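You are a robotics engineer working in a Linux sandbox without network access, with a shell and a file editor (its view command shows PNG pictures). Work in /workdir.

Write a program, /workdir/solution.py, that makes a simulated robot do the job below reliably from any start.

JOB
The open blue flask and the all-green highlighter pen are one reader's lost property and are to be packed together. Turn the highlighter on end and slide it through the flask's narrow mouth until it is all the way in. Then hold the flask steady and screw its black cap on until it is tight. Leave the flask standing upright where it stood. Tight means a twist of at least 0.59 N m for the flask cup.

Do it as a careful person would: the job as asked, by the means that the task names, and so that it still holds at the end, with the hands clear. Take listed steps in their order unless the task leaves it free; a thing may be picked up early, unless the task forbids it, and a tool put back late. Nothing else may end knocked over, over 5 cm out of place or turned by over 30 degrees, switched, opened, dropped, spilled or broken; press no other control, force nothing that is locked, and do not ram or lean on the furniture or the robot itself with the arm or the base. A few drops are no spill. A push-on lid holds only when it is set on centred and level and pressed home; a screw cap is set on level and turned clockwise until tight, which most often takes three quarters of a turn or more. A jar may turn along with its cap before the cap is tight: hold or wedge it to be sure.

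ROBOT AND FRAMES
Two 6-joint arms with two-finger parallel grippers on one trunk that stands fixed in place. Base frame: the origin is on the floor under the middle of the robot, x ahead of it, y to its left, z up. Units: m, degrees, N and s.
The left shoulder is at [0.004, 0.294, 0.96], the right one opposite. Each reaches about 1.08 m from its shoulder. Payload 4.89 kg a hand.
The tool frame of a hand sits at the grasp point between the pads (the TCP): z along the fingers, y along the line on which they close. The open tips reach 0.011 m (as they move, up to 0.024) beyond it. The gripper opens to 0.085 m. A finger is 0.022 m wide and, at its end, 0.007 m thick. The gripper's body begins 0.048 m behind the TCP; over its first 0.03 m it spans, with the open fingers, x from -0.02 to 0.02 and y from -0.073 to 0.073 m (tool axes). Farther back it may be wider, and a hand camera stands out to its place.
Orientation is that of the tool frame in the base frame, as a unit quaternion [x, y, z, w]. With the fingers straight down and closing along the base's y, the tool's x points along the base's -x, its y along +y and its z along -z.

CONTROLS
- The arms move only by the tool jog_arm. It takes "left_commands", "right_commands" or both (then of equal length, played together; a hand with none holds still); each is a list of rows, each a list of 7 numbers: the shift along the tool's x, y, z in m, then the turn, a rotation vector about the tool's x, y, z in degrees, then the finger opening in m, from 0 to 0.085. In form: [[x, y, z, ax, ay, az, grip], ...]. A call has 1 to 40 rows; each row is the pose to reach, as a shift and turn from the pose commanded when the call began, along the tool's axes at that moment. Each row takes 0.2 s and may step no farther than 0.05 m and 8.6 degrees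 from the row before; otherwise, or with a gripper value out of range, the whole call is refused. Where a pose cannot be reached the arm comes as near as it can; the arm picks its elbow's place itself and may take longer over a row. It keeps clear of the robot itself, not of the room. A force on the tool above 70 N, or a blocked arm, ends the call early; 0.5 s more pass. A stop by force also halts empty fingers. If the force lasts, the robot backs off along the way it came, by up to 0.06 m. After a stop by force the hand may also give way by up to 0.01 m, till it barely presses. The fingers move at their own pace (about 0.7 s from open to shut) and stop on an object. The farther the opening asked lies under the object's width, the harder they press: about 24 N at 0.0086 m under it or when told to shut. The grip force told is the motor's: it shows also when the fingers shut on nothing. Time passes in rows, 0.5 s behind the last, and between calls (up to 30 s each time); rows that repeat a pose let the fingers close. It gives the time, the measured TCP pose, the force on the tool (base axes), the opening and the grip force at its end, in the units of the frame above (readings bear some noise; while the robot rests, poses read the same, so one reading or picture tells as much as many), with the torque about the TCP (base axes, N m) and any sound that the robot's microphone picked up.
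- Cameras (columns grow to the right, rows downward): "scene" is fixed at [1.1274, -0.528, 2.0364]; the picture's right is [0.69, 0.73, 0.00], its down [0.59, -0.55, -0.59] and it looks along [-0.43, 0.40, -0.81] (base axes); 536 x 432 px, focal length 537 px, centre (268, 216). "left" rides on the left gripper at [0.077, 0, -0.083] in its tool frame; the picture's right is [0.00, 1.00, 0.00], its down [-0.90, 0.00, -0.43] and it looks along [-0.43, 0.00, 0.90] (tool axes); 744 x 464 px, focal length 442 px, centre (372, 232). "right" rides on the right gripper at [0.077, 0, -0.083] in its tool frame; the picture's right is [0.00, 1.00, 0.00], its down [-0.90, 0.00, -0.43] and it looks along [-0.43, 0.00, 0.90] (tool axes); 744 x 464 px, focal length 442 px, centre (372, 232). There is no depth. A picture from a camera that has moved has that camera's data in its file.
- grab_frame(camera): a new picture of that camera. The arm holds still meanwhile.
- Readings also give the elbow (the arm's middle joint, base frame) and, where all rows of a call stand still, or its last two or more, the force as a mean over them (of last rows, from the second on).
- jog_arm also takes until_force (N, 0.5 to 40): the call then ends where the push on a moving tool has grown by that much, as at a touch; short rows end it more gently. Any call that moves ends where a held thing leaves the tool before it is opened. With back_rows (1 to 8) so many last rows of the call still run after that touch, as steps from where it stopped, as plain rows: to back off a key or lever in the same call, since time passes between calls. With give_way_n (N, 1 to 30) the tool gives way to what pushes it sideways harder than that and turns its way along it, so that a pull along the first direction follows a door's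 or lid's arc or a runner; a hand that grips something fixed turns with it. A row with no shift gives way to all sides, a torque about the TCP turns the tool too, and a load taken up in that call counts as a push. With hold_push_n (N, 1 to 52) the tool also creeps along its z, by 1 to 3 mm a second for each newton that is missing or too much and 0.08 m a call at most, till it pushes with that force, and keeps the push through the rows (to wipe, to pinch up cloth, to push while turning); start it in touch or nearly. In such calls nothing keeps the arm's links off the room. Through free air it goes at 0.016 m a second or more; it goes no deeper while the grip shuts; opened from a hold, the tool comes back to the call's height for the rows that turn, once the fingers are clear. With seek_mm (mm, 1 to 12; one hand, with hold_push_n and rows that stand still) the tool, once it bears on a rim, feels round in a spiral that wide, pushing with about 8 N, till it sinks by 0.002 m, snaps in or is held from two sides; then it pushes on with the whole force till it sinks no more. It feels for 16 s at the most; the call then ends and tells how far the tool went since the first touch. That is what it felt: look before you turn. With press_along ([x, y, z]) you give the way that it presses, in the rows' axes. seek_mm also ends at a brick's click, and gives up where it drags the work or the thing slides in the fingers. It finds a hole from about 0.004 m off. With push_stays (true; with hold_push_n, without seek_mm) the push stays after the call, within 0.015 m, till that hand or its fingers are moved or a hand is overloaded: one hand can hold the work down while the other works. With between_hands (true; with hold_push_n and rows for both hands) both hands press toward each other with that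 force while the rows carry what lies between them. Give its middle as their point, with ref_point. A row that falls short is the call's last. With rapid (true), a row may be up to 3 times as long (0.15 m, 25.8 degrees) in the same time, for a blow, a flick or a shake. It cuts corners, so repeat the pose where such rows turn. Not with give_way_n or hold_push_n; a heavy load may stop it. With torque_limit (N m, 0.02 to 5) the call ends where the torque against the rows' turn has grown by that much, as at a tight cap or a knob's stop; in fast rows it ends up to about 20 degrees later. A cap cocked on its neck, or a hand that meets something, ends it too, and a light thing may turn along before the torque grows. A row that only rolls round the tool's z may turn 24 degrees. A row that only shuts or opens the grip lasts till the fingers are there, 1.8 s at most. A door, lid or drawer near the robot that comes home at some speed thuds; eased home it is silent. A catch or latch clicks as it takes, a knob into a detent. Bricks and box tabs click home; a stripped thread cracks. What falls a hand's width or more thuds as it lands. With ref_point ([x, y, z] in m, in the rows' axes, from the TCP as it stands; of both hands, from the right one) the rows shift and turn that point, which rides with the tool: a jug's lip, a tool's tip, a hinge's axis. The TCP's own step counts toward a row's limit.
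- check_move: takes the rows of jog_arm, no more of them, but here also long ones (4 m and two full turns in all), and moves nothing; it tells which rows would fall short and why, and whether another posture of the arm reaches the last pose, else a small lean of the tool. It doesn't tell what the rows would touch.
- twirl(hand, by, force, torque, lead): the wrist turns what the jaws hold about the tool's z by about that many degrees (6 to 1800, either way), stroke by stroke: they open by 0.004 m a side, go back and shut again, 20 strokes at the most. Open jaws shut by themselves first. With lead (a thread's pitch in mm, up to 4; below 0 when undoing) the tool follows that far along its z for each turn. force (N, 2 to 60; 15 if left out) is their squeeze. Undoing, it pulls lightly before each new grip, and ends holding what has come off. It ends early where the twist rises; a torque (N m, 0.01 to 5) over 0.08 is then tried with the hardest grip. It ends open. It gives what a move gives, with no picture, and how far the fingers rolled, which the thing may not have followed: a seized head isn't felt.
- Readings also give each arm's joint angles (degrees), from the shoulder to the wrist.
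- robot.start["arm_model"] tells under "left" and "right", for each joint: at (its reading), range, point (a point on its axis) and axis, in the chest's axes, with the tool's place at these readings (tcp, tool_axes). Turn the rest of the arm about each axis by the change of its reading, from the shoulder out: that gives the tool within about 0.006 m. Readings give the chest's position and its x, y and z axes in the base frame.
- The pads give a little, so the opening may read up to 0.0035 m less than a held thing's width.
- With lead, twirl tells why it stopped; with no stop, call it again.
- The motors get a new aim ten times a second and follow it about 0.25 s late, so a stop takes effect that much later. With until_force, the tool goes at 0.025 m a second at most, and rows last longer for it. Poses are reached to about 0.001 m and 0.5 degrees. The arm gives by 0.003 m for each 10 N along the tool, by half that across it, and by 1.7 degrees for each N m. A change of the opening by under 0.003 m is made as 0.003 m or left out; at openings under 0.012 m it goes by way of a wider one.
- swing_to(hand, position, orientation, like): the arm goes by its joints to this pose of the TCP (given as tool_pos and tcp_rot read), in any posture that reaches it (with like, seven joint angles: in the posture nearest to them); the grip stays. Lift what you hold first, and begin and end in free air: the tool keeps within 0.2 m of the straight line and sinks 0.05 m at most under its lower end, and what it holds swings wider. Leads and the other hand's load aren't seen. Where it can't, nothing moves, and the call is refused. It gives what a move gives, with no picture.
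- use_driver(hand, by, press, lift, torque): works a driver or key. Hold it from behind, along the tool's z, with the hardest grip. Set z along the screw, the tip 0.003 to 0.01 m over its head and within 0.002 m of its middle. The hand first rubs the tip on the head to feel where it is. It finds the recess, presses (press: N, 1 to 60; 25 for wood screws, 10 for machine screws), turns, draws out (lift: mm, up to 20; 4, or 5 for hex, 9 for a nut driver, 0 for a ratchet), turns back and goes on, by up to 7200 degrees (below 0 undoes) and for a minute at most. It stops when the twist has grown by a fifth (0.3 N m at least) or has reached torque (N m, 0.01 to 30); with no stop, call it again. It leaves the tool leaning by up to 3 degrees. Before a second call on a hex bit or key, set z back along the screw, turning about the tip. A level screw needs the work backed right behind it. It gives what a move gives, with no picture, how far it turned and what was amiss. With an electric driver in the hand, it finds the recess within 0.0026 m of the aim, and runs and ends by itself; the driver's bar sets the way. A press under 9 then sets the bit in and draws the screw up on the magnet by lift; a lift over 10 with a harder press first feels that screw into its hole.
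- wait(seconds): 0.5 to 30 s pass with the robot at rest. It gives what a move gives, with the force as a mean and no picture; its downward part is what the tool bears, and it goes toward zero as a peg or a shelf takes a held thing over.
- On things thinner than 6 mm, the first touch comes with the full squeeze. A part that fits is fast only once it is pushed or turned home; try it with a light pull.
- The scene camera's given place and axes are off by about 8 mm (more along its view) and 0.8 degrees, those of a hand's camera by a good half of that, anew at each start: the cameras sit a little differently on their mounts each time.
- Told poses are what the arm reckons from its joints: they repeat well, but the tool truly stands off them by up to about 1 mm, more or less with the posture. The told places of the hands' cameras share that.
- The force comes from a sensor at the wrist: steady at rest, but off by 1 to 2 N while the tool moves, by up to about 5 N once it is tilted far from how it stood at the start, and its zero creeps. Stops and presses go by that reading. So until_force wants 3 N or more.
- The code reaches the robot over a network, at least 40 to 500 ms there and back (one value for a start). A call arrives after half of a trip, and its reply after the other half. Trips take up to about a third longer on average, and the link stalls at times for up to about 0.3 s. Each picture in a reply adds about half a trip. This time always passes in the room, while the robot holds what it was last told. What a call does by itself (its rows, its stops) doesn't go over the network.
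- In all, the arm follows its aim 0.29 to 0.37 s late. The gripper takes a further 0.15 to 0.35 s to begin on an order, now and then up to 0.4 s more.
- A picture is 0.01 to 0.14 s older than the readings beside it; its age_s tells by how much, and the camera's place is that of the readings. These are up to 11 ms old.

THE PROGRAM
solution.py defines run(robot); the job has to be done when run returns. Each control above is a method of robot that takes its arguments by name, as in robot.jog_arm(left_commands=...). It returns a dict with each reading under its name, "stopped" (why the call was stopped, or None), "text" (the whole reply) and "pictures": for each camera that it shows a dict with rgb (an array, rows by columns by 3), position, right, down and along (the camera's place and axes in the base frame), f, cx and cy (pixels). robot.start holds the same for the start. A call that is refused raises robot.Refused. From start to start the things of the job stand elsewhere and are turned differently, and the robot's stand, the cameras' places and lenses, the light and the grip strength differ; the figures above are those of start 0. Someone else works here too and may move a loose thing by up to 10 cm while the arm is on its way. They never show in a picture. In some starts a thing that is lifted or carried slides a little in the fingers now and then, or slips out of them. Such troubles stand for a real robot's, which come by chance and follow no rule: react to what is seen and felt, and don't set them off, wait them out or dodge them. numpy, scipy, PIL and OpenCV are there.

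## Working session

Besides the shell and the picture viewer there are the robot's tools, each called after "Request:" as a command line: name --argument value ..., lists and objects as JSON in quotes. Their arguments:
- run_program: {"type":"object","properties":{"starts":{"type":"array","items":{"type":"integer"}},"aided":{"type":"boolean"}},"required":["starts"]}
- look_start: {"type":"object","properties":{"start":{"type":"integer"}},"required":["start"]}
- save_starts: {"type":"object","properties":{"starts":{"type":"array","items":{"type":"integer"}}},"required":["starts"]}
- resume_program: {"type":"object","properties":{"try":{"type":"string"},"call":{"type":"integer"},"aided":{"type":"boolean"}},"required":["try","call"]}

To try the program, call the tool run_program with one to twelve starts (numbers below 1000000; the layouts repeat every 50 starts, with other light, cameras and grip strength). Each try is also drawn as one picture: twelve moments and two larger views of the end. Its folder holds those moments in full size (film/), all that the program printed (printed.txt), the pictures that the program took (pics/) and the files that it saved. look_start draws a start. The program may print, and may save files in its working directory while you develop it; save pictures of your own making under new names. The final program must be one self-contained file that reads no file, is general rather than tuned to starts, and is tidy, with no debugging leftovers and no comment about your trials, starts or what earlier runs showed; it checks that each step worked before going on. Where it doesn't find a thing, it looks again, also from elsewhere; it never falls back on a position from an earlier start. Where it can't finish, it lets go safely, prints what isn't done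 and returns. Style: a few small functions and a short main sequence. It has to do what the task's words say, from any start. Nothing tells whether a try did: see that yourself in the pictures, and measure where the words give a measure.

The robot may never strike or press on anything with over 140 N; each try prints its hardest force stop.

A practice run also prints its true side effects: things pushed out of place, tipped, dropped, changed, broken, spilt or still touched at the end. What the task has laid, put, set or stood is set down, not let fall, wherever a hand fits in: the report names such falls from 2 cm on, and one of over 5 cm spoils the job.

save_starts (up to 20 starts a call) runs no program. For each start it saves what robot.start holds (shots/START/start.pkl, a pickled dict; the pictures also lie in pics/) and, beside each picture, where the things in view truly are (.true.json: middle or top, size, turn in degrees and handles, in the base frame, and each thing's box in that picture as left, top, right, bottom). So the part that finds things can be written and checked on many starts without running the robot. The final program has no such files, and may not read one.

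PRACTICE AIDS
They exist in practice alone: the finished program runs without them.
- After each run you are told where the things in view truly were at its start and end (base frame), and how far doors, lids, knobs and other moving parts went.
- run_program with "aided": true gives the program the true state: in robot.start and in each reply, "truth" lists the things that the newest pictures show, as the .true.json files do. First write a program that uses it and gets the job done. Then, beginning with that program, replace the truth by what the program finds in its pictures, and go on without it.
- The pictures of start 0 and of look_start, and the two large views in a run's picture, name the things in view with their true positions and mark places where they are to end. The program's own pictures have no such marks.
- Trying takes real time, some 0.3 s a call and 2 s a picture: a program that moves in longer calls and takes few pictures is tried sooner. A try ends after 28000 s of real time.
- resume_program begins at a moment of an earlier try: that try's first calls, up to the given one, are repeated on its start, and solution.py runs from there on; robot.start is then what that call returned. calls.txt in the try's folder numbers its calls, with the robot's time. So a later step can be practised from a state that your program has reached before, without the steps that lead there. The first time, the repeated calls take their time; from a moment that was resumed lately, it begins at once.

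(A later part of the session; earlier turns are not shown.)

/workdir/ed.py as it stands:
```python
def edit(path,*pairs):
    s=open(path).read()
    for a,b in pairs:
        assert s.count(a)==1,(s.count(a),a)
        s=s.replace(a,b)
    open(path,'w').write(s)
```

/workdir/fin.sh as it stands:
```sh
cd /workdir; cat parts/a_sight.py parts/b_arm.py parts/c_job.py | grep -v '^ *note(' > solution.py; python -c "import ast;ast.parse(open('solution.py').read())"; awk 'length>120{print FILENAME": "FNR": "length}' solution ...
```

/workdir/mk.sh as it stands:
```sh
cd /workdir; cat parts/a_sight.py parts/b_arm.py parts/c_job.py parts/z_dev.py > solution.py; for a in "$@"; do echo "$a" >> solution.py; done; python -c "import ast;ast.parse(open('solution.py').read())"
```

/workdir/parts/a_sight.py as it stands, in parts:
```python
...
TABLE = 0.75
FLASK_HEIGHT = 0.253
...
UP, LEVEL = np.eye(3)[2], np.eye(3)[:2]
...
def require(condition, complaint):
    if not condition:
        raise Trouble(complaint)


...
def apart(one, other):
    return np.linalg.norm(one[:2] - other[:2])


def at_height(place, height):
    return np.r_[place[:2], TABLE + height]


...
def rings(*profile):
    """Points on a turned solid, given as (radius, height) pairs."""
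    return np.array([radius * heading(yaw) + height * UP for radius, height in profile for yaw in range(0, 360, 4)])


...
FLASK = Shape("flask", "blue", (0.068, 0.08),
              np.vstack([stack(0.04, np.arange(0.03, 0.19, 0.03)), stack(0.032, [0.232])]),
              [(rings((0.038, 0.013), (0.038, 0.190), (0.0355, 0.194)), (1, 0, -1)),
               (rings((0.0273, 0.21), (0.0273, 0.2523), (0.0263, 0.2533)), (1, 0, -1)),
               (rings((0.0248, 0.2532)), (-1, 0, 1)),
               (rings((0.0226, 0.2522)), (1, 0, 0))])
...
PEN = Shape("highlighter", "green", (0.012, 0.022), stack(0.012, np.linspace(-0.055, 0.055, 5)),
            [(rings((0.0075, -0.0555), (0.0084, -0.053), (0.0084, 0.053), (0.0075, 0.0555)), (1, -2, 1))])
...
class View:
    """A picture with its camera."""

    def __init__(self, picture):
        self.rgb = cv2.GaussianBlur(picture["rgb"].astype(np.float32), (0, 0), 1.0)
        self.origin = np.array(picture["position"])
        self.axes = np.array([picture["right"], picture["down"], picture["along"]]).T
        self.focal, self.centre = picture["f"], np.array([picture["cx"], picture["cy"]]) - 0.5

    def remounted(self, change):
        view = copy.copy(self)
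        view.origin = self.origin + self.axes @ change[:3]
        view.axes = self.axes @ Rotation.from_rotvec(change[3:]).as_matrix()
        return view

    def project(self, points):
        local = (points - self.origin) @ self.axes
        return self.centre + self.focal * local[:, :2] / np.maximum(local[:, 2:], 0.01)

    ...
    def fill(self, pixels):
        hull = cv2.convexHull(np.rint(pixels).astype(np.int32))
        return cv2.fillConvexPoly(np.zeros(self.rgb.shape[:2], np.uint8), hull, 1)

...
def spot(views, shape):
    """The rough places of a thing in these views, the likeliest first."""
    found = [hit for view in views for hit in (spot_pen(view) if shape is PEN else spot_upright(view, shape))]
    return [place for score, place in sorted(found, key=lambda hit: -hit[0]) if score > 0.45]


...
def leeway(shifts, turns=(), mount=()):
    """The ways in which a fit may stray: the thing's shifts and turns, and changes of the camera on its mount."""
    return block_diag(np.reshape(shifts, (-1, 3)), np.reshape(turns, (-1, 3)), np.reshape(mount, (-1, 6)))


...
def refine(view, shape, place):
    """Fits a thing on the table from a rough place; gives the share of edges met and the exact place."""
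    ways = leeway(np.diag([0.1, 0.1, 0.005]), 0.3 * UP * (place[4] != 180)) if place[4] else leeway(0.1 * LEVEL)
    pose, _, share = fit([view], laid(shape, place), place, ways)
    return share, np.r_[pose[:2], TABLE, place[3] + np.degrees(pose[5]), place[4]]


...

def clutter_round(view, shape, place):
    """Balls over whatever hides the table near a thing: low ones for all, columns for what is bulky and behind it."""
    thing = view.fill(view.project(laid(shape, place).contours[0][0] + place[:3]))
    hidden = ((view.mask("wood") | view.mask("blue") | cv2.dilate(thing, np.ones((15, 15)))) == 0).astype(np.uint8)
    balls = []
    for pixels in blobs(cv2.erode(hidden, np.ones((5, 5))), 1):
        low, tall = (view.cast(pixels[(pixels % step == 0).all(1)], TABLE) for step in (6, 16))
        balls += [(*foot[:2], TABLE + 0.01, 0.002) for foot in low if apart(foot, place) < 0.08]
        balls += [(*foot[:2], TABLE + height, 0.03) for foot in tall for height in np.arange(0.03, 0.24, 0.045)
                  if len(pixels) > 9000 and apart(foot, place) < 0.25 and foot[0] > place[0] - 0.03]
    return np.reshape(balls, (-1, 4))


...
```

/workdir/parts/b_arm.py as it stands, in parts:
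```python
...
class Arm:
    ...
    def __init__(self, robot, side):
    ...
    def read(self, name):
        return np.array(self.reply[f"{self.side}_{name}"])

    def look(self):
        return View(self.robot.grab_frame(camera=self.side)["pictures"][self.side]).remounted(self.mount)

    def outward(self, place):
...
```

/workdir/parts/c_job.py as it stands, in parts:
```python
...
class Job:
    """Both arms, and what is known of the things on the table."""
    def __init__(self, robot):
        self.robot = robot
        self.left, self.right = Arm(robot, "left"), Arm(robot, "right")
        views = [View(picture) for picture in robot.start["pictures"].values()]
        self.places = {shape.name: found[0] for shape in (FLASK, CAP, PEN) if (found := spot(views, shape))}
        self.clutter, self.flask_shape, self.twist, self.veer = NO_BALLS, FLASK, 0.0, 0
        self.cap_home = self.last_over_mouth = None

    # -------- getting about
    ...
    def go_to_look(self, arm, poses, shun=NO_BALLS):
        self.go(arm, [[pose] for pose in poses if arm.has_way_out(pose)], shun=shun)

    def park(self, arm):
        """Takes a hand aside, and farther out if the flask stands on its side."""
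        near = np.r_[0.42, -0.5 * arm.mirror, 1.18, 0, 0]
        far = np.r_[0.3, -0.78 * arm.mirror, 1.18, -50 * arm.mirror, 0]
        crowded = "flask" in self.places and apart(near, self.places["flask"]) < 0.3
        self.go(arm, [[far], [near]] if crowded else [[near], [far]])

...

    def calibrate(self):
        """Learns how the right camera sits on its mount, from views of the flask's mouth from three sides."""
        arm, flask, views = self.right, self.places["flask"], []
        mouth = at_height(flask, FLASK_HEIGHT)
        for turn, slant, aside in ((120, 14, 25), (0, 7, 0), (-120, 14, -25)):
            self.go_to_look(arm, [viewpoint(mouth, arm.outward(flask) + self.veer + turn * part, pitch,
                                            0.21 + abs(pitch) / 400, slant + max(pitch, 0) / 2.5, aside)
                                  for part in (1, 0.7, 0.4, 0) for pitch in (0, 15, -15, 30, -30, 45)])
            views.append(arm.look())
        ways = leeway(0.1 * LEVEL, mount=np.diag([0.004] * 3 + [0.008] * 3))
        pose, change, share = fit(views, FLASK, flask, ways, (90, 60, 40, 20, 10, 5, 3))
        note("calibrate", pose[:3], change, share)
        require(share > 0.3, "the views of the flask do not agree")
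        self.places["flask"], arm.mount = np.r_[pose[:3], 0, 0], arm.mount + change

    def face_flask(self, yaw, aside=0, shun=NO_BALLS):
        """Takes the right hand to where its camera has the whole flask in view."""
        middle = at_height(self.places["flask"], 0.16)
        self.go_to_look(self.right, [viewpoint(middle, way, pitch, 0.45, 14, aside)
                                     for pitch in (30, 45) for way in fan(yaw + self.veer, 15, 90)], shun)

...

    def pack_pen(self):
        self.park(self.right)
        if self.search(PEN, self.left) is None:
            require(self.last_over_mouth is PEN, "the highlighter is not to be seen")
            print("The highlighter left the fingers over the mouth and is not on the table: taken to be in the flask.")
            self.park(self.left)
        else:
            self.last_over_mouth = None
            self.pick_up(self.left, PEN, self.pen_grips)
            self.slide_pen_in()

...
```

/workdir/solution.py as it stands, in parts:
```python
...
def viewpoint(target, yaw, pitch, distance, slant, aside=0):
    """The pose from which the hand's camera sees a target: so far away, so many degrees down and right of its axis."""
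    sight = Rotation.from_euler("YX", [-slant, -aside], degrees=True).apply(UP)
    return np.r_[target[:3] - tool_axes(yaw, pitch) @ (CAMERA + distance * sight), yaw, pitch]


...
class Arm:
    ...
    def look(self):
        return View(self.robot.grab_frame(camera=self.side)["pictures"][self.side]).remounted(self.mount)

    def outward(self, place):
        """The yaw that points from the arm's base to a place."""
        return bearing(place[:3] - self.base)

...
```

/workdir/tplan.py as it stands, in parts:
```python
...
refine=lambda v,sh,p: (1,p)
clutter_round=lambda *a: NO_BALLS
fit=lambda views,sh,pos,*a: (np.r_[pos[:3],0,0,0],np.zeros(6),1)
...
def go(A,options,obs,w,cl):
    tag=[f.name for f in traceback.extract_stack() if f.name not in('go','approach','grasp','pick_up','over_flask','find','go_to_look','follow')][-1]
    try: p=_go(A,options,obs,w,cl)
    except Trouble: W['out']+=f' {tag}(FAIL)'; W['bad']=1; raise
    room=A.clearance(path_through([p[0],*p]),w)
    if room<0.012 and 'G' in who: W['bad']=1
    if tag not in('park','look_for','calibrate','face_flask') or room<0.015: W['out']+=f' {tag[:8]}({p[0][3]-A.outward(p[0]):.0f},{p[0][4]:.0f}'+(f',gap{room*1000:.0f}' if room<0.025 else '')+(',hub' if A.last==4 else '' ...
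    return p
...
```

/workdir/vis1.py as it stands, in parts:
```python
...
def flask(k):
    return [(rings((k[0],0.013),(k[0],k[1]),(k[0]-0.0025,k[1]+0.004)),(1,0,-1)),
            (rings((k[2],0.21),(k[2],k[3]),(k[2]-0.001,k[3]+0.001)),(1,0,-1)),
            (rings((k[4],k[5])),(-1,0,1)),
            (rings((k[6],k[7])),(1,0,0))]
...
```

View /workdir/m.png

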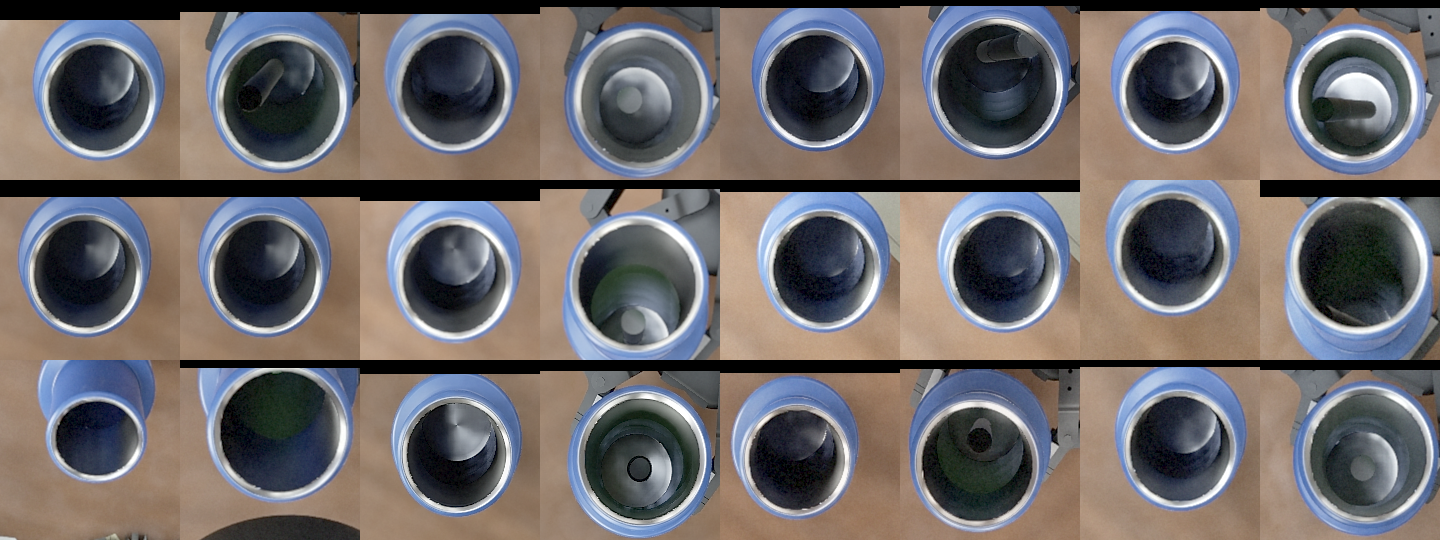

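```bash
cd /workdir && cat > tin.py <<'EOF'
import pickle,sys,glob,os,numpy as np
def note(*a): pass
exec(''.join(open(f'parts/{p}.py').read() for p in ('a_sight',)))
def tint(e,fl):
    v=View(e['pic'])
    v=v.remounted(e['mount'])
    s,p=refine(v,FLASK,np.r_[fl[:2],TABLE,0,0])
    if s<0.3: return None
    m=v.fill(v.project(rings((0.02,FLASK_HEIGHT))+p[:3]))>0
    px=v.rgb[m]; r,g,b=px.mean(0)
    big=cv2.GaussianBlur(v.rgb,(0,0),4)[m]+3
    return (2*g-r-b)/(r+g+b), np.percentile((2*big[:,1]-big[:,0]-big[:,2])/big.sum(1),85), np.percentile((big[:,1]-big[:,2])/big.sum(1),85)
rows=[]
for r in sorted(glob.glob('runs/0[234]*')):
    if not os.path.exists(f'{r}/log.pkl'): continue
    try: log=pickle.load(open(f'{r}/log.pkl','rb'))
    except Exception: continue
    fl=[t for e in log for t in e.get('truth') or [] if t['name']=='vacuum flask']
    cal=[e for e in log if 'calibrate' in e['tag']]; cap=[e for e in log if 'line_cap_up' in e['tag'] or e['tag'].endswith('set_cap_on')]
    if not fl or len(cal)<3 or not cap or 'mount' not in cap[0]: continue
    for e in cal: e['mount']=cap[0]['mount']
    a=[tint(e,fl[0]['centre']) for e in cal[:3]]; b=tint(cap[0],fl[0]['centre'])
    if b is None or any(x is None for x in a): continue
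    rows.append((r,np.array(a),np.array(b)))
print(len(rows))
for k in range(3):
    E=np.array([a[:,k] for _,a,_ in rows]); P=np.array([b[k] for *_,b in rows])
    print(k,'empty',np.percentile(E,[0,50,95,100]).round(3),'pen',np.percentile(P,[0,5,50,100]).round(3),'diff',np.percentile(P-E[:,1],[0,5,25,50]).round(3),'empty spread',np.percentile(np.ptp(E,axis=1),[50,95,100]).round(3))
print([(r[5:],round(b[1]-a[1,1],3)) for r,a,b in sorted(rows,key=lambda x:x[2][1]-x[1][1,1])[:8]])
EOF
python tin.py | sed 's/np.float32//g'
```

```text
71
0 empty [-0.33  -0.092  0.001  0.095] pen [-0.11  -0.047  0.026  0.198] diff [-0.024  0.022  0.068  0.087] empty spread [0.121 0.232 0.251]
1 empty [-0.107 -0.015  0.042  0.282] pen [0.024 0.043 0.17  0.394] diff [-0.006  0.064  0.108  0.176] empty spread [0.02  0.084 0.137]
2 empty [-0.132 -0.031  0.019  0.13 ] pen [-0.03  -0.008  0.06   0.189] diff [-0.026  0.038  0.06   0.094] empty spread [0.024 0.087 0.114]
[('024_start13', (-0.006)), ('040_start446', (0.037)), ('042_start501', (0.053)), ('027_start7', (0.062)), ('042_start502', (0.065)), ('035_start301', (0.07)), ('038_start422', (0.071)), ('038_start400', (0.075))]
```

```bash
cd /workdir && cp -r parts old/parts_v5 && cat > /tmp/e.py <<'EOF'
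import sys,re; sys.path.insert(0,'/workdir')
from ed import edit
s=open('parts/c_job.py').read()
old=s[s.index('    def calibrate(self):'):s.index('    def face_flask(')]
edit('parts/c_job.py',
(old,'''    def view_mouth(self, turn=0, slant=7, aside=0):
        """A picture from close over the flask's mouth, with the right hand turned as far as it has room for."""
        arm, mouth = self.right, at_height(self.places["flask"], FLASK_HEIGHT)
        self.go_to_look(arm, [viewpoint(mouth, arm.outward(mouth) + self.veer + turn * part, pitch,
                                        0.21 + abs(pitch) / 400, slant + max(pitch, 0) / 2.5, aside)
                              for part in (1, 0.7, 0.4, 0) for pitch in (0, 15, -15, 30, -30, 45)])
        return arm.look()

    def calibrate(self):
        """Learns how the right camera sits on its mount, and how the empty flask looks, from three views."""
        views = [self.view_mouth(120, 14, 25), self.view_mouth(), self.view_mouth(-120, 14, -25)]
        ways = leeway(0.1 * LEVEL, mount=np.diag([0.004] * 3 + [0.008] * 3))
        pose, change, share = fit(views, FLASK, self.places["flask"], ways, (90, 60, 40, 20, 10, 5, 3))
        note("calibrate", pose[:3], change, share)
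        require(share > 0.3, "the views of the flask do not agree")
        self.places["flask"], self.right.mount = np.r_[pose[:3], 0, 0], self.right.mount + change
        self.empty_tint = lining_tint(views[1].remounted(change), self.places["flask"])

'''),
('''        self.cap_home = self.last_over_mouth = None
''','''        self.cap_home = self.last_over_mouth = self.empty_tint = None
'''),
('''            require(self.last_over_mouth is PEN, "the highlighter is not to be seen")
            print("The highlighter left the fingers over the mouth and is not on the table: taken to be in the flask.")
            self.park(self.left)
''','''            require(self.last_over_mouth is PEN, "the highlighter is not to be seen")
            self.park(self.left)
            tint = lining_tint(self.view_mouth(), self.places["flask"])
            note("tint", tint, self.empty_tint)
            require(tint > self.empty_tint + 0.03, "the highlighter is seen neither on the table nor in the flask")
'''),
('''    def pack_pen(self):
''','''    def pack_pen(self):
        """A highlighter that left the fingers over the mouth may have dropped in already."""
'''))
edit('parts/a_sight.py',
('''def clutter_round(''','''def lining_tint(view, flask):
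    """How green the flask's steel lining looks through the mouth. It mirrors a highlighter that is inside."""
    inside = view.fill(view.project(rings((0.02, FLASK_HEIGHT)) + flask[:3])) > 0
    red, green, blue = cv2.GaussianBlur(view.rgb, (0, 0), 4)[inside].T + 3
    return np.percentile((2 * green - red - blue) / (red + green + blue), 85) if inside.any() else -np.inf


def clutter_round('''))
EOF
python /tmp/e.py && sed -i "s/^clutter_round=lambda/lining_tint=lambda *a: 0\nV.remounted=lambda s,c: s\nclutter_round=lambda/; s/('park','look_for','calibrate','face_flask')/('park','look_for','view_mouth','face_flask')/" tplan.py && V=0 OMP_NUM_THREADS=1 python tplan.py 1 0 P && sh mk.sh && cat >> solution.py <<'EOF'
def _tints(j):
    out=[]
    j.park(j.left)
    for j.veer in (0,-25,25,-50):
        out.append(lining_tint(j.view_mouth(), j.places["flask"]) - j.empty_tint)
    j.veer=0
    return np.round(out,3)
_pp=Job.pack_pen
_st=[]
def _pack(j):
    if not _st: _st.append(1); print('empty',round(float(j.empty_tint),3),_tints(j))
    _pp(j); print('full',_tints(j))
Job.pack_pen=_pack; Job.cap_flask=Job.screw_cap=lambda j: None
EOF
```

```text
(no output)
```

Request:
run_program --starts '[601,602,613,617,620,635,637,646,625,630]' --aided true

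```text
start 601: the program ran to its end; ended at 130 s after 73 calls; force stops 0; side effects: none; picture: runs/043_start601/film.png
truly, at the start (base frame, m): highlighter middle [0.232, 0.197, 0.758], turned 150.0 degrees; vacuum flask middle [0.3, -0.034, 0.876], turned -43.0 degrees
truly, at the end (base frame, m): highlighter middle [0.302, -0.035, 0.819], turned -53.0 degrees; vacuum flask middle [0.3, -0.034, 0.876], turned -43.0 degrees; flask cup middle [0.32, -0.25, 0.783], turned -90.0 degrees; marker pen middle [0.433, 0.15, 0.759], turned -90.0 degrees
empty -0.03 [ 0.001 -0.001  0.004 -0.002]
full [0.123 0.12  0.106 0.136]
Done: the highlighter is in the flask and the cap is tight at 0.00 N m.

start 602: the program ran to its end; ended at 252 s after 136 calls; force stops 0; side effects: none; picture: runs/043_start602/film.png
truly, at the start (base frame, m): highlighter middle [0.417, 0.55, 0.758], turned -116.0 degrees; vacuum flask middle [0.353, -0.072, 0.876], turned -19.0 degrees
truly, at the end (base frame, m): highlighter middle [0.349, -0.062, 0.819], turned -59.0 degrees; vacuum flask middle [0.353, -0.072, 0.876], turned -19.0 degrees; flask cup middle [0.37, -0.25, 0.783], turned -90.0 degrees
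empty -0.021 [ 0.    -0.001  0.003 -0.013]
Trouble: stopped in row 7 (left hand): the held thing left the tool
Trouble: stopped in row 15 (left hand): the held thing left the tool
full [0.104 0.065 0.097 0.076]
Done: the highlighter is in the flask and the cap is tight at 0.00 N m.

start 613: the program ran to its end; ended at 151 s after 77 calls; force stops 0; side effects: none; picture: runs/043_start613/film.png
truly, at the start (base frame, m): highlighter middle [0.79, 0.34, 0.758], turned -51.0 degrees; vacuum flask middle [0.719, -0.147, 0.876], turned 82.0 degrees
truly, at the end (base frame, m): highlighter middle [0.711, -0.153, 0.819], turned 25.0 degrees; vacuum flask middle [0.719, -0.147, 0.876], turned 82.0 degrees; flask cup middle [0.82, -0.3, 0.783], turned -90.0 degrees
empty 0.02 [ 0.009 -0.01   0.008 -0.043]
full [0.17  0.222 0.12  0.183]
Done: the highlighter is in the flask and the cap is tight at 0.00 N m.

start 617: the program ran to its end; ended at 307 s after 168 calls; force stops 0; side effects: none; picture: runs/043_start617/film.png
truly, at the start (base frame, m): highlighter middle [0.69, 0.357, 0.758], turned 31.0 degrees; vacuum flask middle [0.824, -0.141, 0.876], turned 114.0 degrees
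truly, at the end (base frame, m): highlighter middle [0.833, -0.15, 0.819], turned -148.0 degrees; vacuum flask middle [0.824, -0.141, 0.876], turned 114.0 degrees; marker pen middle [0.684, 0.0, 0.759], turned -90.0 degrees
empty -0.029 [ 0.003 -0.008  0.03  -0.01 ]
Trouble: stopped in row 6 (left hand): the held thing left the tool
Trouble: the highlighter has been moved
Trouble: stopped in row 4 (left hand): the held thing left the tool
full [0.042 0.06  0.042 0.21 ]
Done: the highlighter is in the flask and the cap is tight at 0.00 N m.

start 620: the program ran to its end; ended at 132 s after 73 calls; force stops 0; side effects: none; picture: runs/043_start620/film.png
truly, at the start (base frame, m): highlighter middle [0.417, 0.463, 0.758], turned 35.0 degrees; vacuum flask middle [0.218, -0.085, 0.876], turned 119.0 degrees
truly, at the end (base frame, m): highlighter middle [0.211, -0.071, 0.819], turned 121.0 degrees; vacuum flask middle [0.218, -0.085, 0.876], turned 119.0 degrees; flask cup middle [0.32, -0.3, 0.783], turned -90.0 degrees; marker pen middle [0.35, 0.167, 0.759], turned -90.0 degrees
empty 0.021 [-0.002 -0.003  0.003 -0.011]
full [0.154 0.119 0.222 0.117]
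Done: the highlighter is in the flask and the cap is tight at 0.00 N m.

start 635: the program ran to its end; ended at 133 s after 75 calls; force stops 0; side effects: none; picture: runs/043_start635/film.png
truly, at the start (base frame, m): highlighter middle [0.763, 0.324, 0.758], turned 144.0 degrees; vacuum flask middle [0.846, -0.052, 0.876], turned -36.0 degrees
truly, at the end (base frame, m): highlighter middle [0.844, -0.05, 0.819], turned -27.0 degrees; vacuum flask middle [0.846, -0.052, 0.876], turned -36.0 degrees
empty -0.007 [ 0.006 -0.007  0.025  0.005]
full [0.214 0.198 0.219 0.004]
Done: the highlighter is in the flask and the cap is tight at 0.00 N m.

start 637: the program ran to its end; ended at 121 s after 75 calls; force stops 0; side effects: none; picture: runs/043_start637/film.png
truly, at the start (base frame, m): highlighter middle [0.404, 0.563, 0.758], turned 47.0 degrees; vacuum flask middle [0.428, 0.323, 0.876], turned 68.0 degrees
truly, at the end (base frame, m): highlighter middle [0.428, 0.323, 0.816], turned 114.0 degrees; vacuum flask middle [0.428, 0.323, 0.876], turned 68.0 degrees; marker pen middle [0.35, 0.326, 0.759], turned -90.0 degrees
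empty -0.085 [-0.001  0.008  0.011  0.038]
full [0.029 0.066 0.076 0.091]
Done: the highlighter is in the flask and the cap is tight at 0.00 N m.

start 646: the program ran to its end; ended at 140 s after 74 calls; force stops 0; side effects: none; picture: runs/043_start646/film.png
truly, at the start (base frame, m): highlighter middle [0.287, 0.028, 0.758], turned 68.0 degrees; vacuum flask middle [0.261, -0.212, 0.876], turned -1.0 degrees
truly, at the end (base frame, m): highlighter middle [0.262, -0.216, 0.819], turned -75.0 degrees; vacuum flask middle [0.261, -0.212, 0.876], turned -1.0 degrees; flask cup middle [0.37, -0.3, 0.783], turned -90.0 degrees; marker pen middle [0.4, -0.009, 0.759], turned -90.0 degrees
empty -0.002 [-0.003 -0.009 -0.003 -0.016]
full [0.061 0.078 0.045 0.063]
Done: the highlighter is in the flask and the cap is tight at 0.00 N m.

start 625: the program ran to its end; ended at 127 s after 73 calls; force stops 0; side effects: none; picture: runs/043_start625/film.png
truly, at the start (base frame, m): highlighter middle [0.64, 0.377, 0.758], turned -153.0 degrees; vacuum flask middle [0.655, -0.23, 0.876], turned -75.0 degrees
truly, at the end (base frame, m): highlighter middle [0.656, -0.231, 0.819], turned -51.0 degrees; vacuum flask middle [0.655, -0.23, 0.876], turned -75.0 degrees; flask cup middle [0.72, -0.4, 0.783], turned -90.0 degrees
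empty -0.017 [ 0.004 -0.019  0.007 -0.056]
full [0.155 0.165 0.093 0.183]
Done: the highlighter is in the flask and the cap is tight at 0.00 N m.

start 630: the program ran to its end; ended at 908 s after 515 calls; force stops 0; side effects: none; picture: runs/043_start630/film.png
truly, at the start (base frame, m): highlighter middle [0.419, 0.307, 0.758], turned 4.0 degrees; vacuum flask middle [0.424, -0.038, 0.876], turned -85.0 degrees; fanned book middle [0.76, -0.152, 0.865], turned -53.0 degrees; fanned book middle [0.818, -0.214, 0.863], turned 145.0 degrees
truly, at the end (base frame, m): highlighter middle [0.419, 0.307, 0.758], turned 4.0 degrees; vacuum flask middle [0.424, -0.038, 0.876], turned -85.0 degrees; fanned book middle [0.792, -0.73, 0.862], turned -87.0 degrees; fanned book middle [0.78, -0.583, 0.862], turned -102.0 degrees; fanned book middle [0.654, -0.758, 0.865], turned -65.0 degrees; fanned book middle [0.92, -0.67, 0.86], turned -101.0 degrees; fanned book middle [0.853, -0.436, 0.872], turned -49.0 degrees; fanned book middle [0.992, -0.541, 0.86], turned -135.0 degrees; fanned book middle [0.883, -0.959, 0.867], turned -77.0 degrees; fanned book middle [1.068, -0.815, 0.863], turned -104.0 degrees; fanned book middle [0.939, -0.369, 0.858], turned -54.0 degrees
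Trouble: the flask is not to be seen
Trouble: the flask is not to be seen
Trouble: the flask is not to be seen
Trouble: the flask is not to be seen
Trouble: the flask is not to be seen
Trouble: the flask is not to be seen
Trouble: the flask is not to be seen
Trouble: the flask is not to be seen
Trouble: the flask is not to be seen
Trouble: the flask is not to be seen
Trouble: the flask is not to be seen
Trouble: the flask is not to be seen
Trouble: the flask is not to be seen
Not done: finding the flask; putting the highlighter in the flask; setting the cap on; screwing the cap tight
```

```bash
cd /workdir; grep -v check_move runs/043_start630/notes.txt | head -14 | cut -c1-150; ls runs/043_start630/pics | head -14 | tr '\n' ' '; python - <<'EOF'
from PIL import Image
import glob
f=sorted(glob.glob('runs/043_start630/pics/*.png'))[:6]
im=Image.new('RGB',(744*2,464*3))
for i,p in enumerate(f): im.paste(Image.open(p),(744*(i%2),464*(i//2)))
im.save('m.png'); print(f)
EOF
```

```text
[0|0]   T at highlighter [0.419 0.307 0.758] yaw 4.0 tilt 0
[0|0]   T at vacuum flask [ 0.424 -0.038  0.876] yaw -85.0 tilt 0
[2|5] go left park [0.42 0.5  1.18 0.   0.  ]
[4|9] go right go_to_look [ 0.39  -0.095  1.232 44.52   0.   ]
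[5|9] measure flask [ 0.4214 -0.0417  0.75    0.      0.    ] 0.3375
[7|14] go right park [ 0.42 -0.5   1.18  0.    0.  ]
[10|20] go right go_to_look [ 0.388 -0.098  1.232 44.461  0.   ]
[11|20] measure flask [ 0.4217 -0.0418  0.75    0.      0.    ] 0.3333
[13|24]   T at marker pen [0.35  0.051 0.759] yaw -90.0 tilt 0
[13|24] go right go_to_look [ 0.375  0.079  1.109 57.724  0.   ]
[16|29] go right go_to_look [ 0.349 -0.089  1.232 48.8    0.   ]
[17|29] measure flask [ 0.4202 -0.042   0.75    0.      0.    ] 0.3188
[19|33]   T at flask cup [ 0.32  -0.25   0.783] yaw -90.0 tilt 0
[19|33] go right go_to_look [ 0.344 -0.286  1.109 25.278  0.   ]
000_left.json 000_left.png 000_right.json 000_right.png 000_scene.json 000_scene.png 006_right.json 006_right.png 010_scene.json 010_scene.png 014_right.json 014_right.png 017_right.json 017_right.png ['runs/043_start630/pics/000_left.png', 'runs/043_start630/pics/000_right.png', 'runs/043_start630/pics/000_scene.png', 'runs/043_start630/pics/006_right.png', 'runs/043_start630/pics/010_scene.png', 'runs/043_start630/pics/014_right.png']
```

View /workdir/m.png

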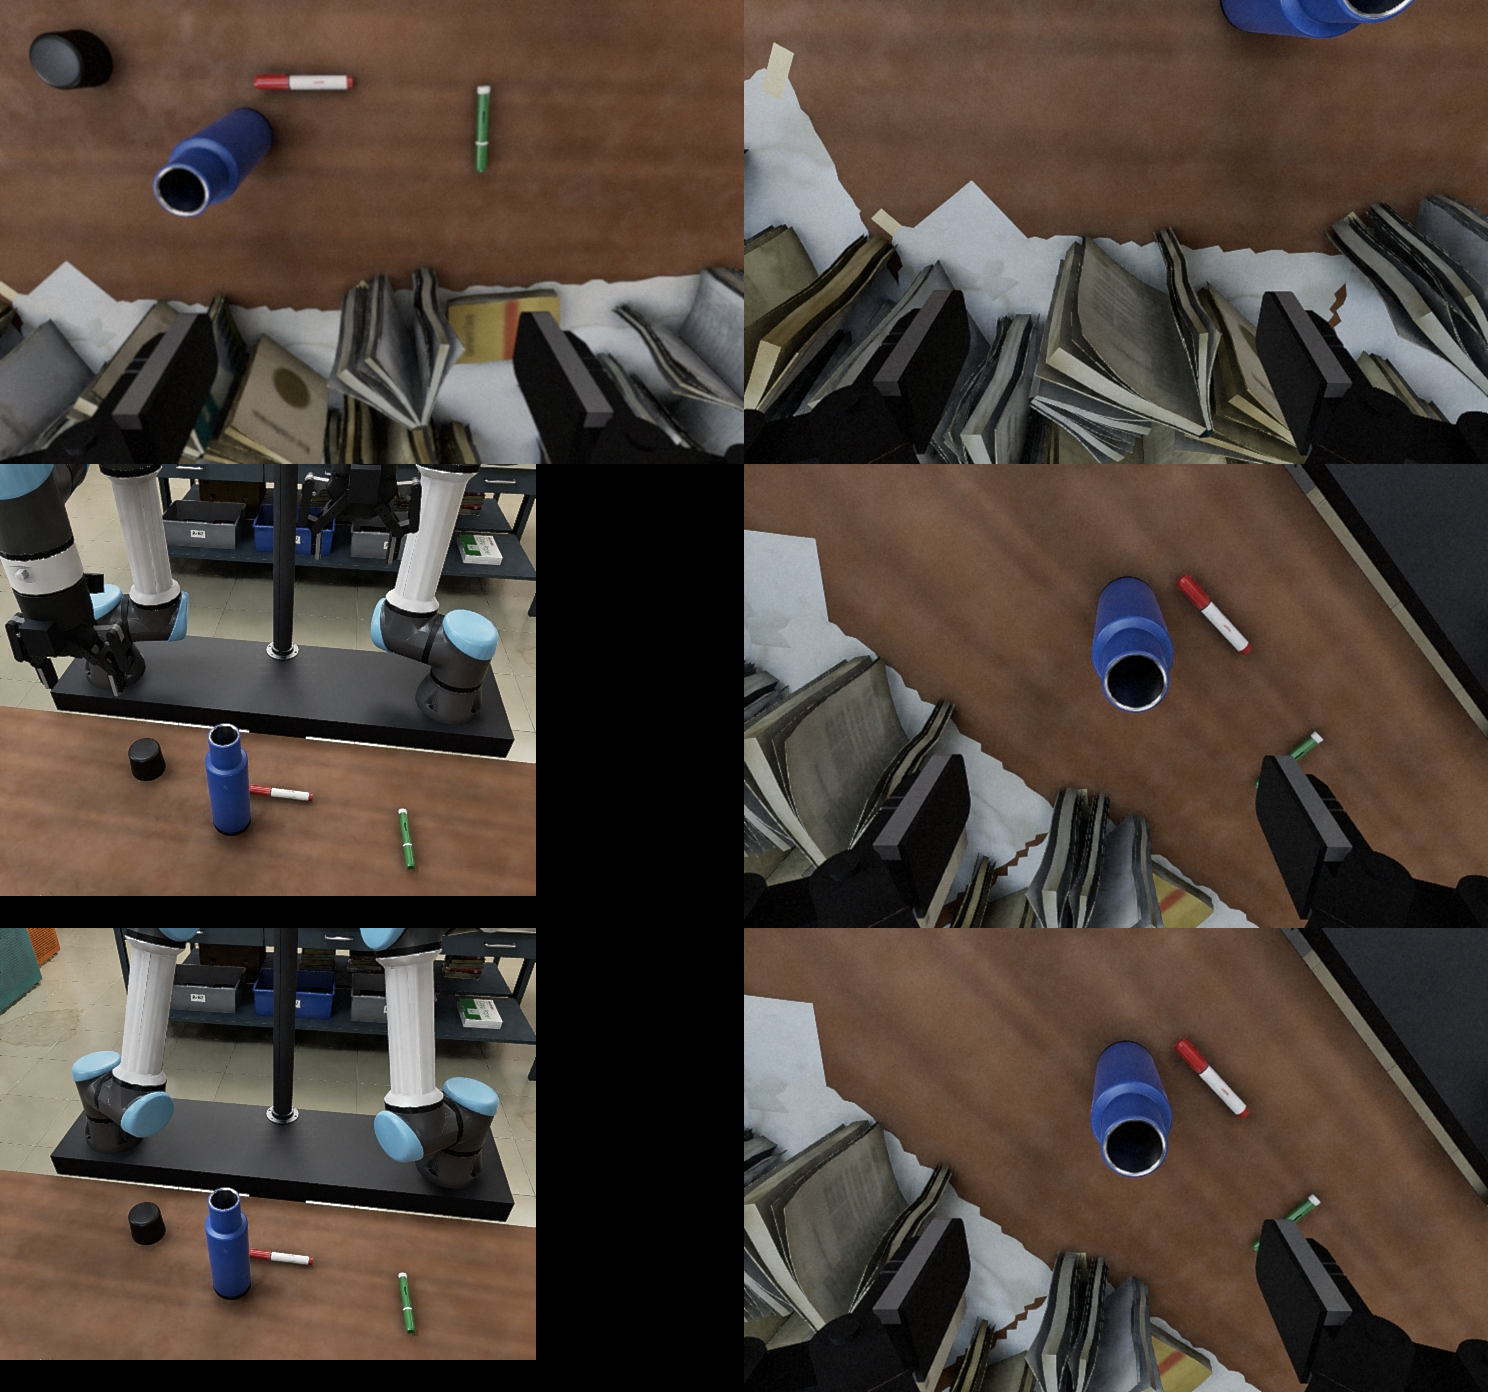

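```bash
cd /workdir && cat > t630.py <<'EOF'
import pickle,sys,glob,os,numpy as np
from multiprocessing import Pool
def note(*a): pass
exec(''.join(open(f'parts/{p}.py').read() for p in ('a_sight',)))
np.set_printoptions(precision=4,suppress=True,linewidth=220)
def one(r):
    try: log=pickle.load(open(f'{r}/log.pkl','rb'))
    except Exception: return
    e=[e for e in log if e['cam']=='right']
    if not e or 'look_for' not in e[0]['tag']: return
    v=View(e[0]['pic']); f=spot([v],FLASK)
    if not f: return r,0,0,0,None,None,None
    a=refine(v,FLASK,f[0])
    p,c,s=fit([v],FLASK,f[0],leeway(np.diag([0.1,0.1,0.005])))
    p2,c2,s2=fit([v],FLASK,f[0],leeway(0.1*LEVEL,mount=np.diag([0.004]*3+[0.008]*3)))
    t=[t['centre'] for t in e[0].get('truth') or [] if t['name']=='vacuum flask']
    err=[round(1000*apart(x,np.array(t[0]))) for x in (a[1],p,p2)] if t else None
    return r,a[0],s,s2,p[2]-TABLE,c2,err
with Pool(4) as P: rows=[x for x in P.map(one,sorted(glob.glob('runs/0[34]*'))) if x]
print(len(rows))
for k in (1,2,3): print(k,np.percentile([x[k] for x in rows],[0,2,5,25,50]))
for x in sorted(rows,key=lambda x:x[1])[:8]: print(x[0],np.round(x[1:5],3),x[5],x[6])
E=np.array([x[6] for x in rows if x[6]]); print(E.mean(0),E.max(0))
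EOF
OMP_NUM_THREADS=1 python t630.py
```

```text
59
1 [0.3375 0.404  0.4756 0.6115 0.6917]
2 [0.6271 0.6447 0.6698 0.7177 0.7396]
3 [0.65   0.6603 0.6887 0.7469 0.7604]
runs/043_start630 [ 0.338  0.752  0.748 -0.013] [ 0.      0.0053 -0.0112 -0.0042  0.0025  0.0011] [5, 2, 2]
runs/040_start439 [ 0.4    0.69   0.69  -0.009] [-0.      0.004  -0.0083 -0.0047  0.0025  0.0012] [3, 2, 5]
runs/041_start466 [ 0.425  0.792  0.79  -0.009] [ 0.      0.004  -0.0084 -0.0033 -0.0047 -0.0022] [7, 6, 5]
runs/040_start446 [0.481 0.74  0.738 0.01 ] [ 0.     -0.0041  0.0086  0.0002  0.0002  0.0001] [3, 4, 4]
runs/040_start436 [0.483 0.765 0.738 0.009] [-0.     -0.0036  0.0075 -0.0027  0.0005  0.0002] [6, 3, 4]
runs/035_start305 [ 0.515  0.785  0.779 -0.007] [ 0.      0.0027 -0.0056 -0.0012 -0.0039 -0.0019] [5, 8, 8]
runs/043_start637 [ 0.569  0.748  0.76  -0.007] [ 0.      0.0026 -0.0056 -0.0072  0.0009  0.0004] [6, 4, 3]
runs/040_start320 [ 0.577  0.731  0.746 -0.005] [ 0.      0.0019 -0.0041 -0.0056  0.003   0.0014] [1, 3, 5]
[5.1864 5.1525 4.9831] [12 12 12]
```

```bash
cd /workdir && cat > /tmp/e.py <<'EOF'
import sys,re; sys.path.insert(0,'/workdir')
from ed import edit
edit('parts/a_sight.py',
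('''    def __init__(self, picture):
''','''    def __init__(self, picture, calibrated=False):
        self.calibrated = calibrated
'''),
('''    ways = leeway(np.diag([0.1, 0.1, 0.005]), 0.3 * UP * (place[4] != 180)) if place[4] else leeway(0.1 * LEVEL)
''','''    height_doubt = 0 if view.calibrated and place[4] == 0 else 0.005
    ways = leeway(np.diag([0.1, 0.1, height_doubt]), 0.3 * UP * (place[4] == 90))
'''))
edit('parts/b_arm.py',
('''        return View(self.robot.grab_frame(camera=self.side)["pictures"][self.side]).remounted(self.mount)
''','''        picture = self.robot.grab_frame(camera=self.side)["pictures"][self.side]
        return View(picture, calibrated=self.mount.any()).remounted(self.mount)
'''))
EOF
python /tmp/e.py && OMP_NUM_THREADS=1 python t630.py | head -4 && cat > tshare.py <<'EOF'
import re,glob,collections,numpy as np
D=collections.defaultdict(list)
for f in glob.glob('runs/03[3-9]*/notes.txt')+glob.glob('runs/04*/notes.txt')+glob.glob('runs/05*/notes.txt'):
    if 'start630' in f and '043' in f: continue
    for l in open(f):
        w=l.split()
        if w[1]=='measure': D['measure '+w[2]].append((float(w[-1]),f[5:17]))
        if w[1]=='unmoved': D['unmoved '+w[2]].append((float(w[3]),f[5:17]))
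        if w[1] in('calibrate','hang','stage'): D[w[1]].append((float(w[-1]),f[5:17]))
for k,v in D.items(): v.sort(); print(k,len(v),'median',v[len(v)//2][0],'low',[(round(a,2),b[-3:]) for a,b in v[:12]])
EOF
python tshare.py
```

```text
59
1 [0.6271 0.6447 0.6698 0.7177 0.7396]
2 [0.6271 0.6447 0.6698 0.7177 0.7396]
3 [0.65   0.6603 0.6887 0.7469 0.7604]
measure flask 276 median 0.7021 low [(0.4, '439'), (0.42, '466'), (0.47, '320'), (0.48, '320'), (0.48, '446'), (0.48, '436'), (0.51, '305'), (0.52, '407'), (0.53, '433'), (0.53, '433'), (0.55, '320'), (0.56, '407')]
calibrate 55 median 0.7312 low [(0.42, '437'), (0.45, '635'), (0.46, '637'), (0.56, '617'), (0.63, '439'), (0.64, '517'), (0.68, '508'), (0.69, '436'), (0.69, '412'), (0.69, '411'), (0.7, '404'), (0.7, '246')]
measure highlighter 181 median 0.9167 low [(0.39, '446'), (0.47, '521'), (0.5, '521'), (0.63, '519'), (0.63, '601'), (0.65, '247'), (0.65, '646'), (0.66, '313'), (0.66, '436'), (0.66, '439'), (0.67, '411'), (0.67, '446')]
unmoved highlighter 79 median 0.5833 low [(0.0, '311'), (0.0, '320'), (0.0, '400'), (0.0, '436'), (0.0, '446'), (0.0, '506'), (0.0, '517'), (0.0, '519'), (0.0, '617'), (0.02, '518'), (0.07, '247'), (0.38, '521')]
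hang 54 median 0.8167 low [(0.64, '422'), (0.65, '247'), (0.65, '500'), (0.66, '436'), (0.66, '412'), (0.66, '517'), (0.67, '407'), (0.67, '506'), (0.68, '420'), (0.68, '300'), (0.68, '301'), (0.68, '519')]
unmoved flask 106 median 0.6146 low [(0.43, '433'), (0.44, '320'), (0.45, '407'), (0.54, '324'), (0.56, '502'), (0.56, '405'), (0.57, '305'), (0.58, '436'), (0.58, '320'), (0.59, '411'), (0.59, '429'), (0.59, '300')]
measure cap 106 median 0.9333 low [(0.14, '303'), (0.23, '303'), (0.23, '429'), (0.39, '405'), (0.48, '466'), (0.54, '429'), (0.55, '305'), (0.65, '466'), (0.66, '466'), (0.66, '517'), (0.68, '466'), (0.69, '466')]
unmoved cap 51 median 0.2833 low [(0.16, '405'), (0.17, '436'), (0.21, '446'), (0.22, '420'), (0.23, '411'), (0.23, '412'), (0.24, '437'), (0.24, '502'), (0.25, '429'), (0.26, '320'), (0.26, '416'), (0.26, '501')]
stage 42 median 0.7 low [(0.61, '436'), (0.62, '515'), (0.62, '300'), (0.62, '429'), (0.62, '517'), (0.64, '246'), (0.64, '420'), (0.65, '313'), (0.67, '404'), (0.67, '247'), (0.67, '405'), (0.67, '446')]
```

```bash
cd /workdir && sh fin.sh && cp solution.py old/final_d.py && python mkfault.py 30:none 23:pendrop 35:pendrop 16:final 26:none 27:none 28:none 31:none 32:none 34:none 38:none 40:none && echo ok
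```

```text
 1006  5892 50662 solution.py
ok
```

Request:
run_program --starts '[630,523,535,516,526,527,528,531,532,534,538,540]' --aided true

```text
start 630: the program ran to its end; ended at 466 s after 224 calls; force stops 0; side effects: none; picture: runs/044_start630/film.png
truly, at the start (base frame, m): highlighter middle [0.419, 0.307, 0.758], turned 4.0 degrees; vacuum flask middle [0.424, -0.038, 0.876], turned -85.0 degrees; fanned book middle [0.76, -0.152, 0.865], turned -53.0 degrees; fanned book middle [0.818, -0.214, 0.863], turned 145.0 degrees
truly, at the end (base frame, m): highlighter middle [0.426, -0.042, 0.819], turned 95.0 degrees; vacuum flask middle [0.424, -0.037, 0.876], turned -85.0 degrees
Trouble: the highlighter has been moved
Trouble: stopped in row 7 (left hand): the held thing left the tool
Trouble: stopped in row 5 (left hand): the held thing left the tool
Done: the highlighter is in the flask and the cap is tight at 0.66 N m.

start 523: the program ran to its end; ended at 501 s after 208 calls; force stops 0; side effects: none; picture: runs/044_start523/film.png
truly, at the start (base frame, m): highlighter middle [0.289, 0.27, 0.758], turned -39.0 degrees; vacuum flask middle [0.378, -0.071, 0.876], turned -104.0 degrees
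truly, at the end (base frame, m): vacuum flask middle [0.378, -0.073, 0.876], turned -106.0 degrees
Trouble: stopped in row 7 (left hand): the held thing left the tool
Trouble: injected
Done: the highlighter is in the flask and the cap is tight at 0.76 N m.

start 535: the program ran to its end; ended at 746 s after 361 calls; force stops 0; side effects: none; picture: runs/044_start535/film.png
truly, at the start (base frame, m): highlighter middle [0.763, 0.324, 0.758], turned 144.0 degrees; vacuum flask middle [0.846, -0.052, 0.876], turned -36.0 degrees
truly, at the end (base frame, m): vacuum flask middle [0.846, -0.052, 0.876], turned -36.0 degrees; flask cup middle [0.82, -0.3, 0.783], turned -90.0 degrees
Trouble: injected
Trouble: the highlighter is seen neither on the table nor in the flask
Trouble: the highlighter is seen neither on the table nor in the flask
Trouble: the highlighter is seen neither on the table nor in the flask
Trouble: the highlighter is seen neither on the table nor in the flask
Trouble: the highlighter is seen neither on the table nor in the flask
Trouble: the highlighter is seen neither on the table nor in the flask
Not done: putting the highlighter in the flask; setting the cap on; screwing the cap tight

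start 516: the program ran to its end; ended at 486 s after 201 calls; force stops 0; side effects: none; picture: runs/044_start516/film.png
truly, at the start (base frame, m): highlighter middle [0.306, 0.097, 0.758], turned -47.0 degrees; vacuum flask middle [0.274, -0.089, 0.876], turned -63.0 degrees; marker pen middle [0.4, 0.05, 0.759], turned -90.0 degrees
truly, at the end (base frame, m): highlighter middle [0.275, -0.088, 0.819], turned -64.0 degrees; vacuum flask middle [0.275, -0.088, 0.876], turned -64.0 degrees
Trouble: the cap sits too high
Done: the highlighter is in the flask and the cap is tight at 1.00 N m.

start 526: the program ran to its end; ended at 339 s after 170 calls; force stops 0; side effects: none; picture: runs/044_start526/film.png
truly, at the start (base frame, m): highlighter middle [0.688, 0.381, 0.758], turned 41.0 degrees; vacuum flask middle [0.774, -0.281, 0.876], turned -130.0 degrees
truly, at the end (base frame, m): highlighter middle [0.773, -0.289, 0.819], turned -105.0 degrees; vacuum flask middle [0.775, -0.279, 0.876], turned -133.0 degrees
Trouble: stopped in row 5 (left hand): the held thing left the tool
Done: the highlighter is in the flask and the cap is tight at 0.74 N m.

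start 527: the program ran to its end; ended at 428 s after 182 calls; force stops 0; side effects: none; picture: runs/044_start527/film.png
truly, at the start (base frame, m): highlighter middle [0.271, 0.132, 0.758], turned -127.0 degrees; vacuum flask middle [0.429, -0.213, 0.876], turned -156.0 degrees; marker pen middle [0.409, 0.05, 0.759], turned -90.0 degrees
truly, at the end (base frame, m): highlighter middle [0.427, -0.213, 0.819], turned -41.0 degrees; vacuum flask middle [0.429, -0.213, 0.876], turned -162.0 degrees
Trouble: stopped in row 8 (left hand): the held thing left the tool
Done: the highlighter is in the flask and the cap is tight at 0.75 N m.

start 528: the program ran to its end; ended at 271 s after 140 calls; force stops 0; side effects: none; picture: runs/044_start528/film.png
truly, at the start (base frame, m): highlighter middle [0.719, 0.384, 0.758], turned 34.0 degrees; vacuum flask middle [0.713, -0.163, 0.876], turned 5.0 degrees
truly, at the end (base frame, m): highlighter middle [0.717, -0.176, 0.819], turned -71.0 degrees; vacuum flask middle [0.713, -0.163, 0.876], turned 4.0 degrees
Done: the highlighter is in the flask and the cap is tight at 0.66 N m.

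start 531: the program ran to its end; ended at 284 s after 136 calls; force stops 0; side effects: none; picture: runs/044_start531/film.png
truly, at the start (base frame, m): highlighter middle [0.444, 0.328, 0.758], turned 18.0 degrees; vacuum flask middle [0.584, -0.109, 0.876], turned -50.0 degrees
truly, at the end (base frame, m): highlighter middle [0.585, -0.107, 0.819], turned -50.0 degrees; vacuum flask middle [0.584, -0.109, 0.876], turned -50.0 degrees
Done: the highlighter is in the flask and the cap is tight at 0.70 N m.

start 532: the program ran to its end; ended at 355 s after 171 calls; force stops 0; side effects: none; picture: runs/044_start532/film.png
truly, at the start (base frame, m): highlighter middle [0.636, 0.405, 0.758], turned 102.0 degrees; vacuum flask middle [0.745, -0.147, 0.876], turned -73.0 degrees
truly, at the end (base frame, m): highlighter middle [0.744, -0.15, 0.819], turned -53.0 degrees; vacuum flask middle [0.746, -0.149, 0.876], turned -76.0 degrees
Trouble: the highlighter has been moved
Done: the highlighter is in the flask and the cap is tight at 0.80 N m.

start 534: the program ran to its end; ended at 365 s after 171 calls; force stops 0; side effects: none; picture: runs/044_start534/film.png
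truly, at the start (base frame, m): highlighter middle [0.366, 0.544, 0.758], turned 118.0 degrees; vacuum flask middle [0.355, -0.022, 0.876], turned 65.0 degrees
truly, at the end (base frame, m): highlighter middle [0.356, -0.022, 0.819], turned -159.0 degrees; vacuum flask middle [0.355, -0.022, 0.876], turned 66.0 degrees
Trouble: stopped in row 5 (left hand): the held thing left the tool
Done: the highlighter is in the flask and the cap is tight at 0.68 N m.

start 538: the program ran to its end; ended at 294 s after 146 calls; force stops 0; side effects: none; picture: runs/044_start538/film.png
truly, at the start (base frame, m): highlighter middle [0.82, 0.313, 0.758], turned 92.0 degrees; vacuum flask middle [0.76, 0.012, 0.876], turned 90.0 degrees
truly, at the end (base frame, m): highlighter middle [0.762, 0.011, 0.819], turned -41.0 degrees; vacuum flask middle [0.761, 0.012, 0.876], turned 90.0 degrees
Done: the highlighter is in the flask and the cap is tight at 0.68 N m.

start 540: the program ran to its end; ended at 295 s after 140 calls; force stops 0; side effects: none; picture: runs/044_start540/film.png
truly, at the start (base frame, m): highlighter middle [0.708, 0.418, 0.758], turned 105.0 degrees; vacuum flask middle [0.659, -0.118, 0.876], turned -2.0 degrees
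truly, at the end (base frame, m): highlighter middle [0.66, -0.117, 0.819], turned -42.0 degrees; vacuum flask middle [0.66, -0.118, 0.876], turned -1.0 degrees
Done: the highlighter is in the flask and the cap is tight at 0.70 N m.
```

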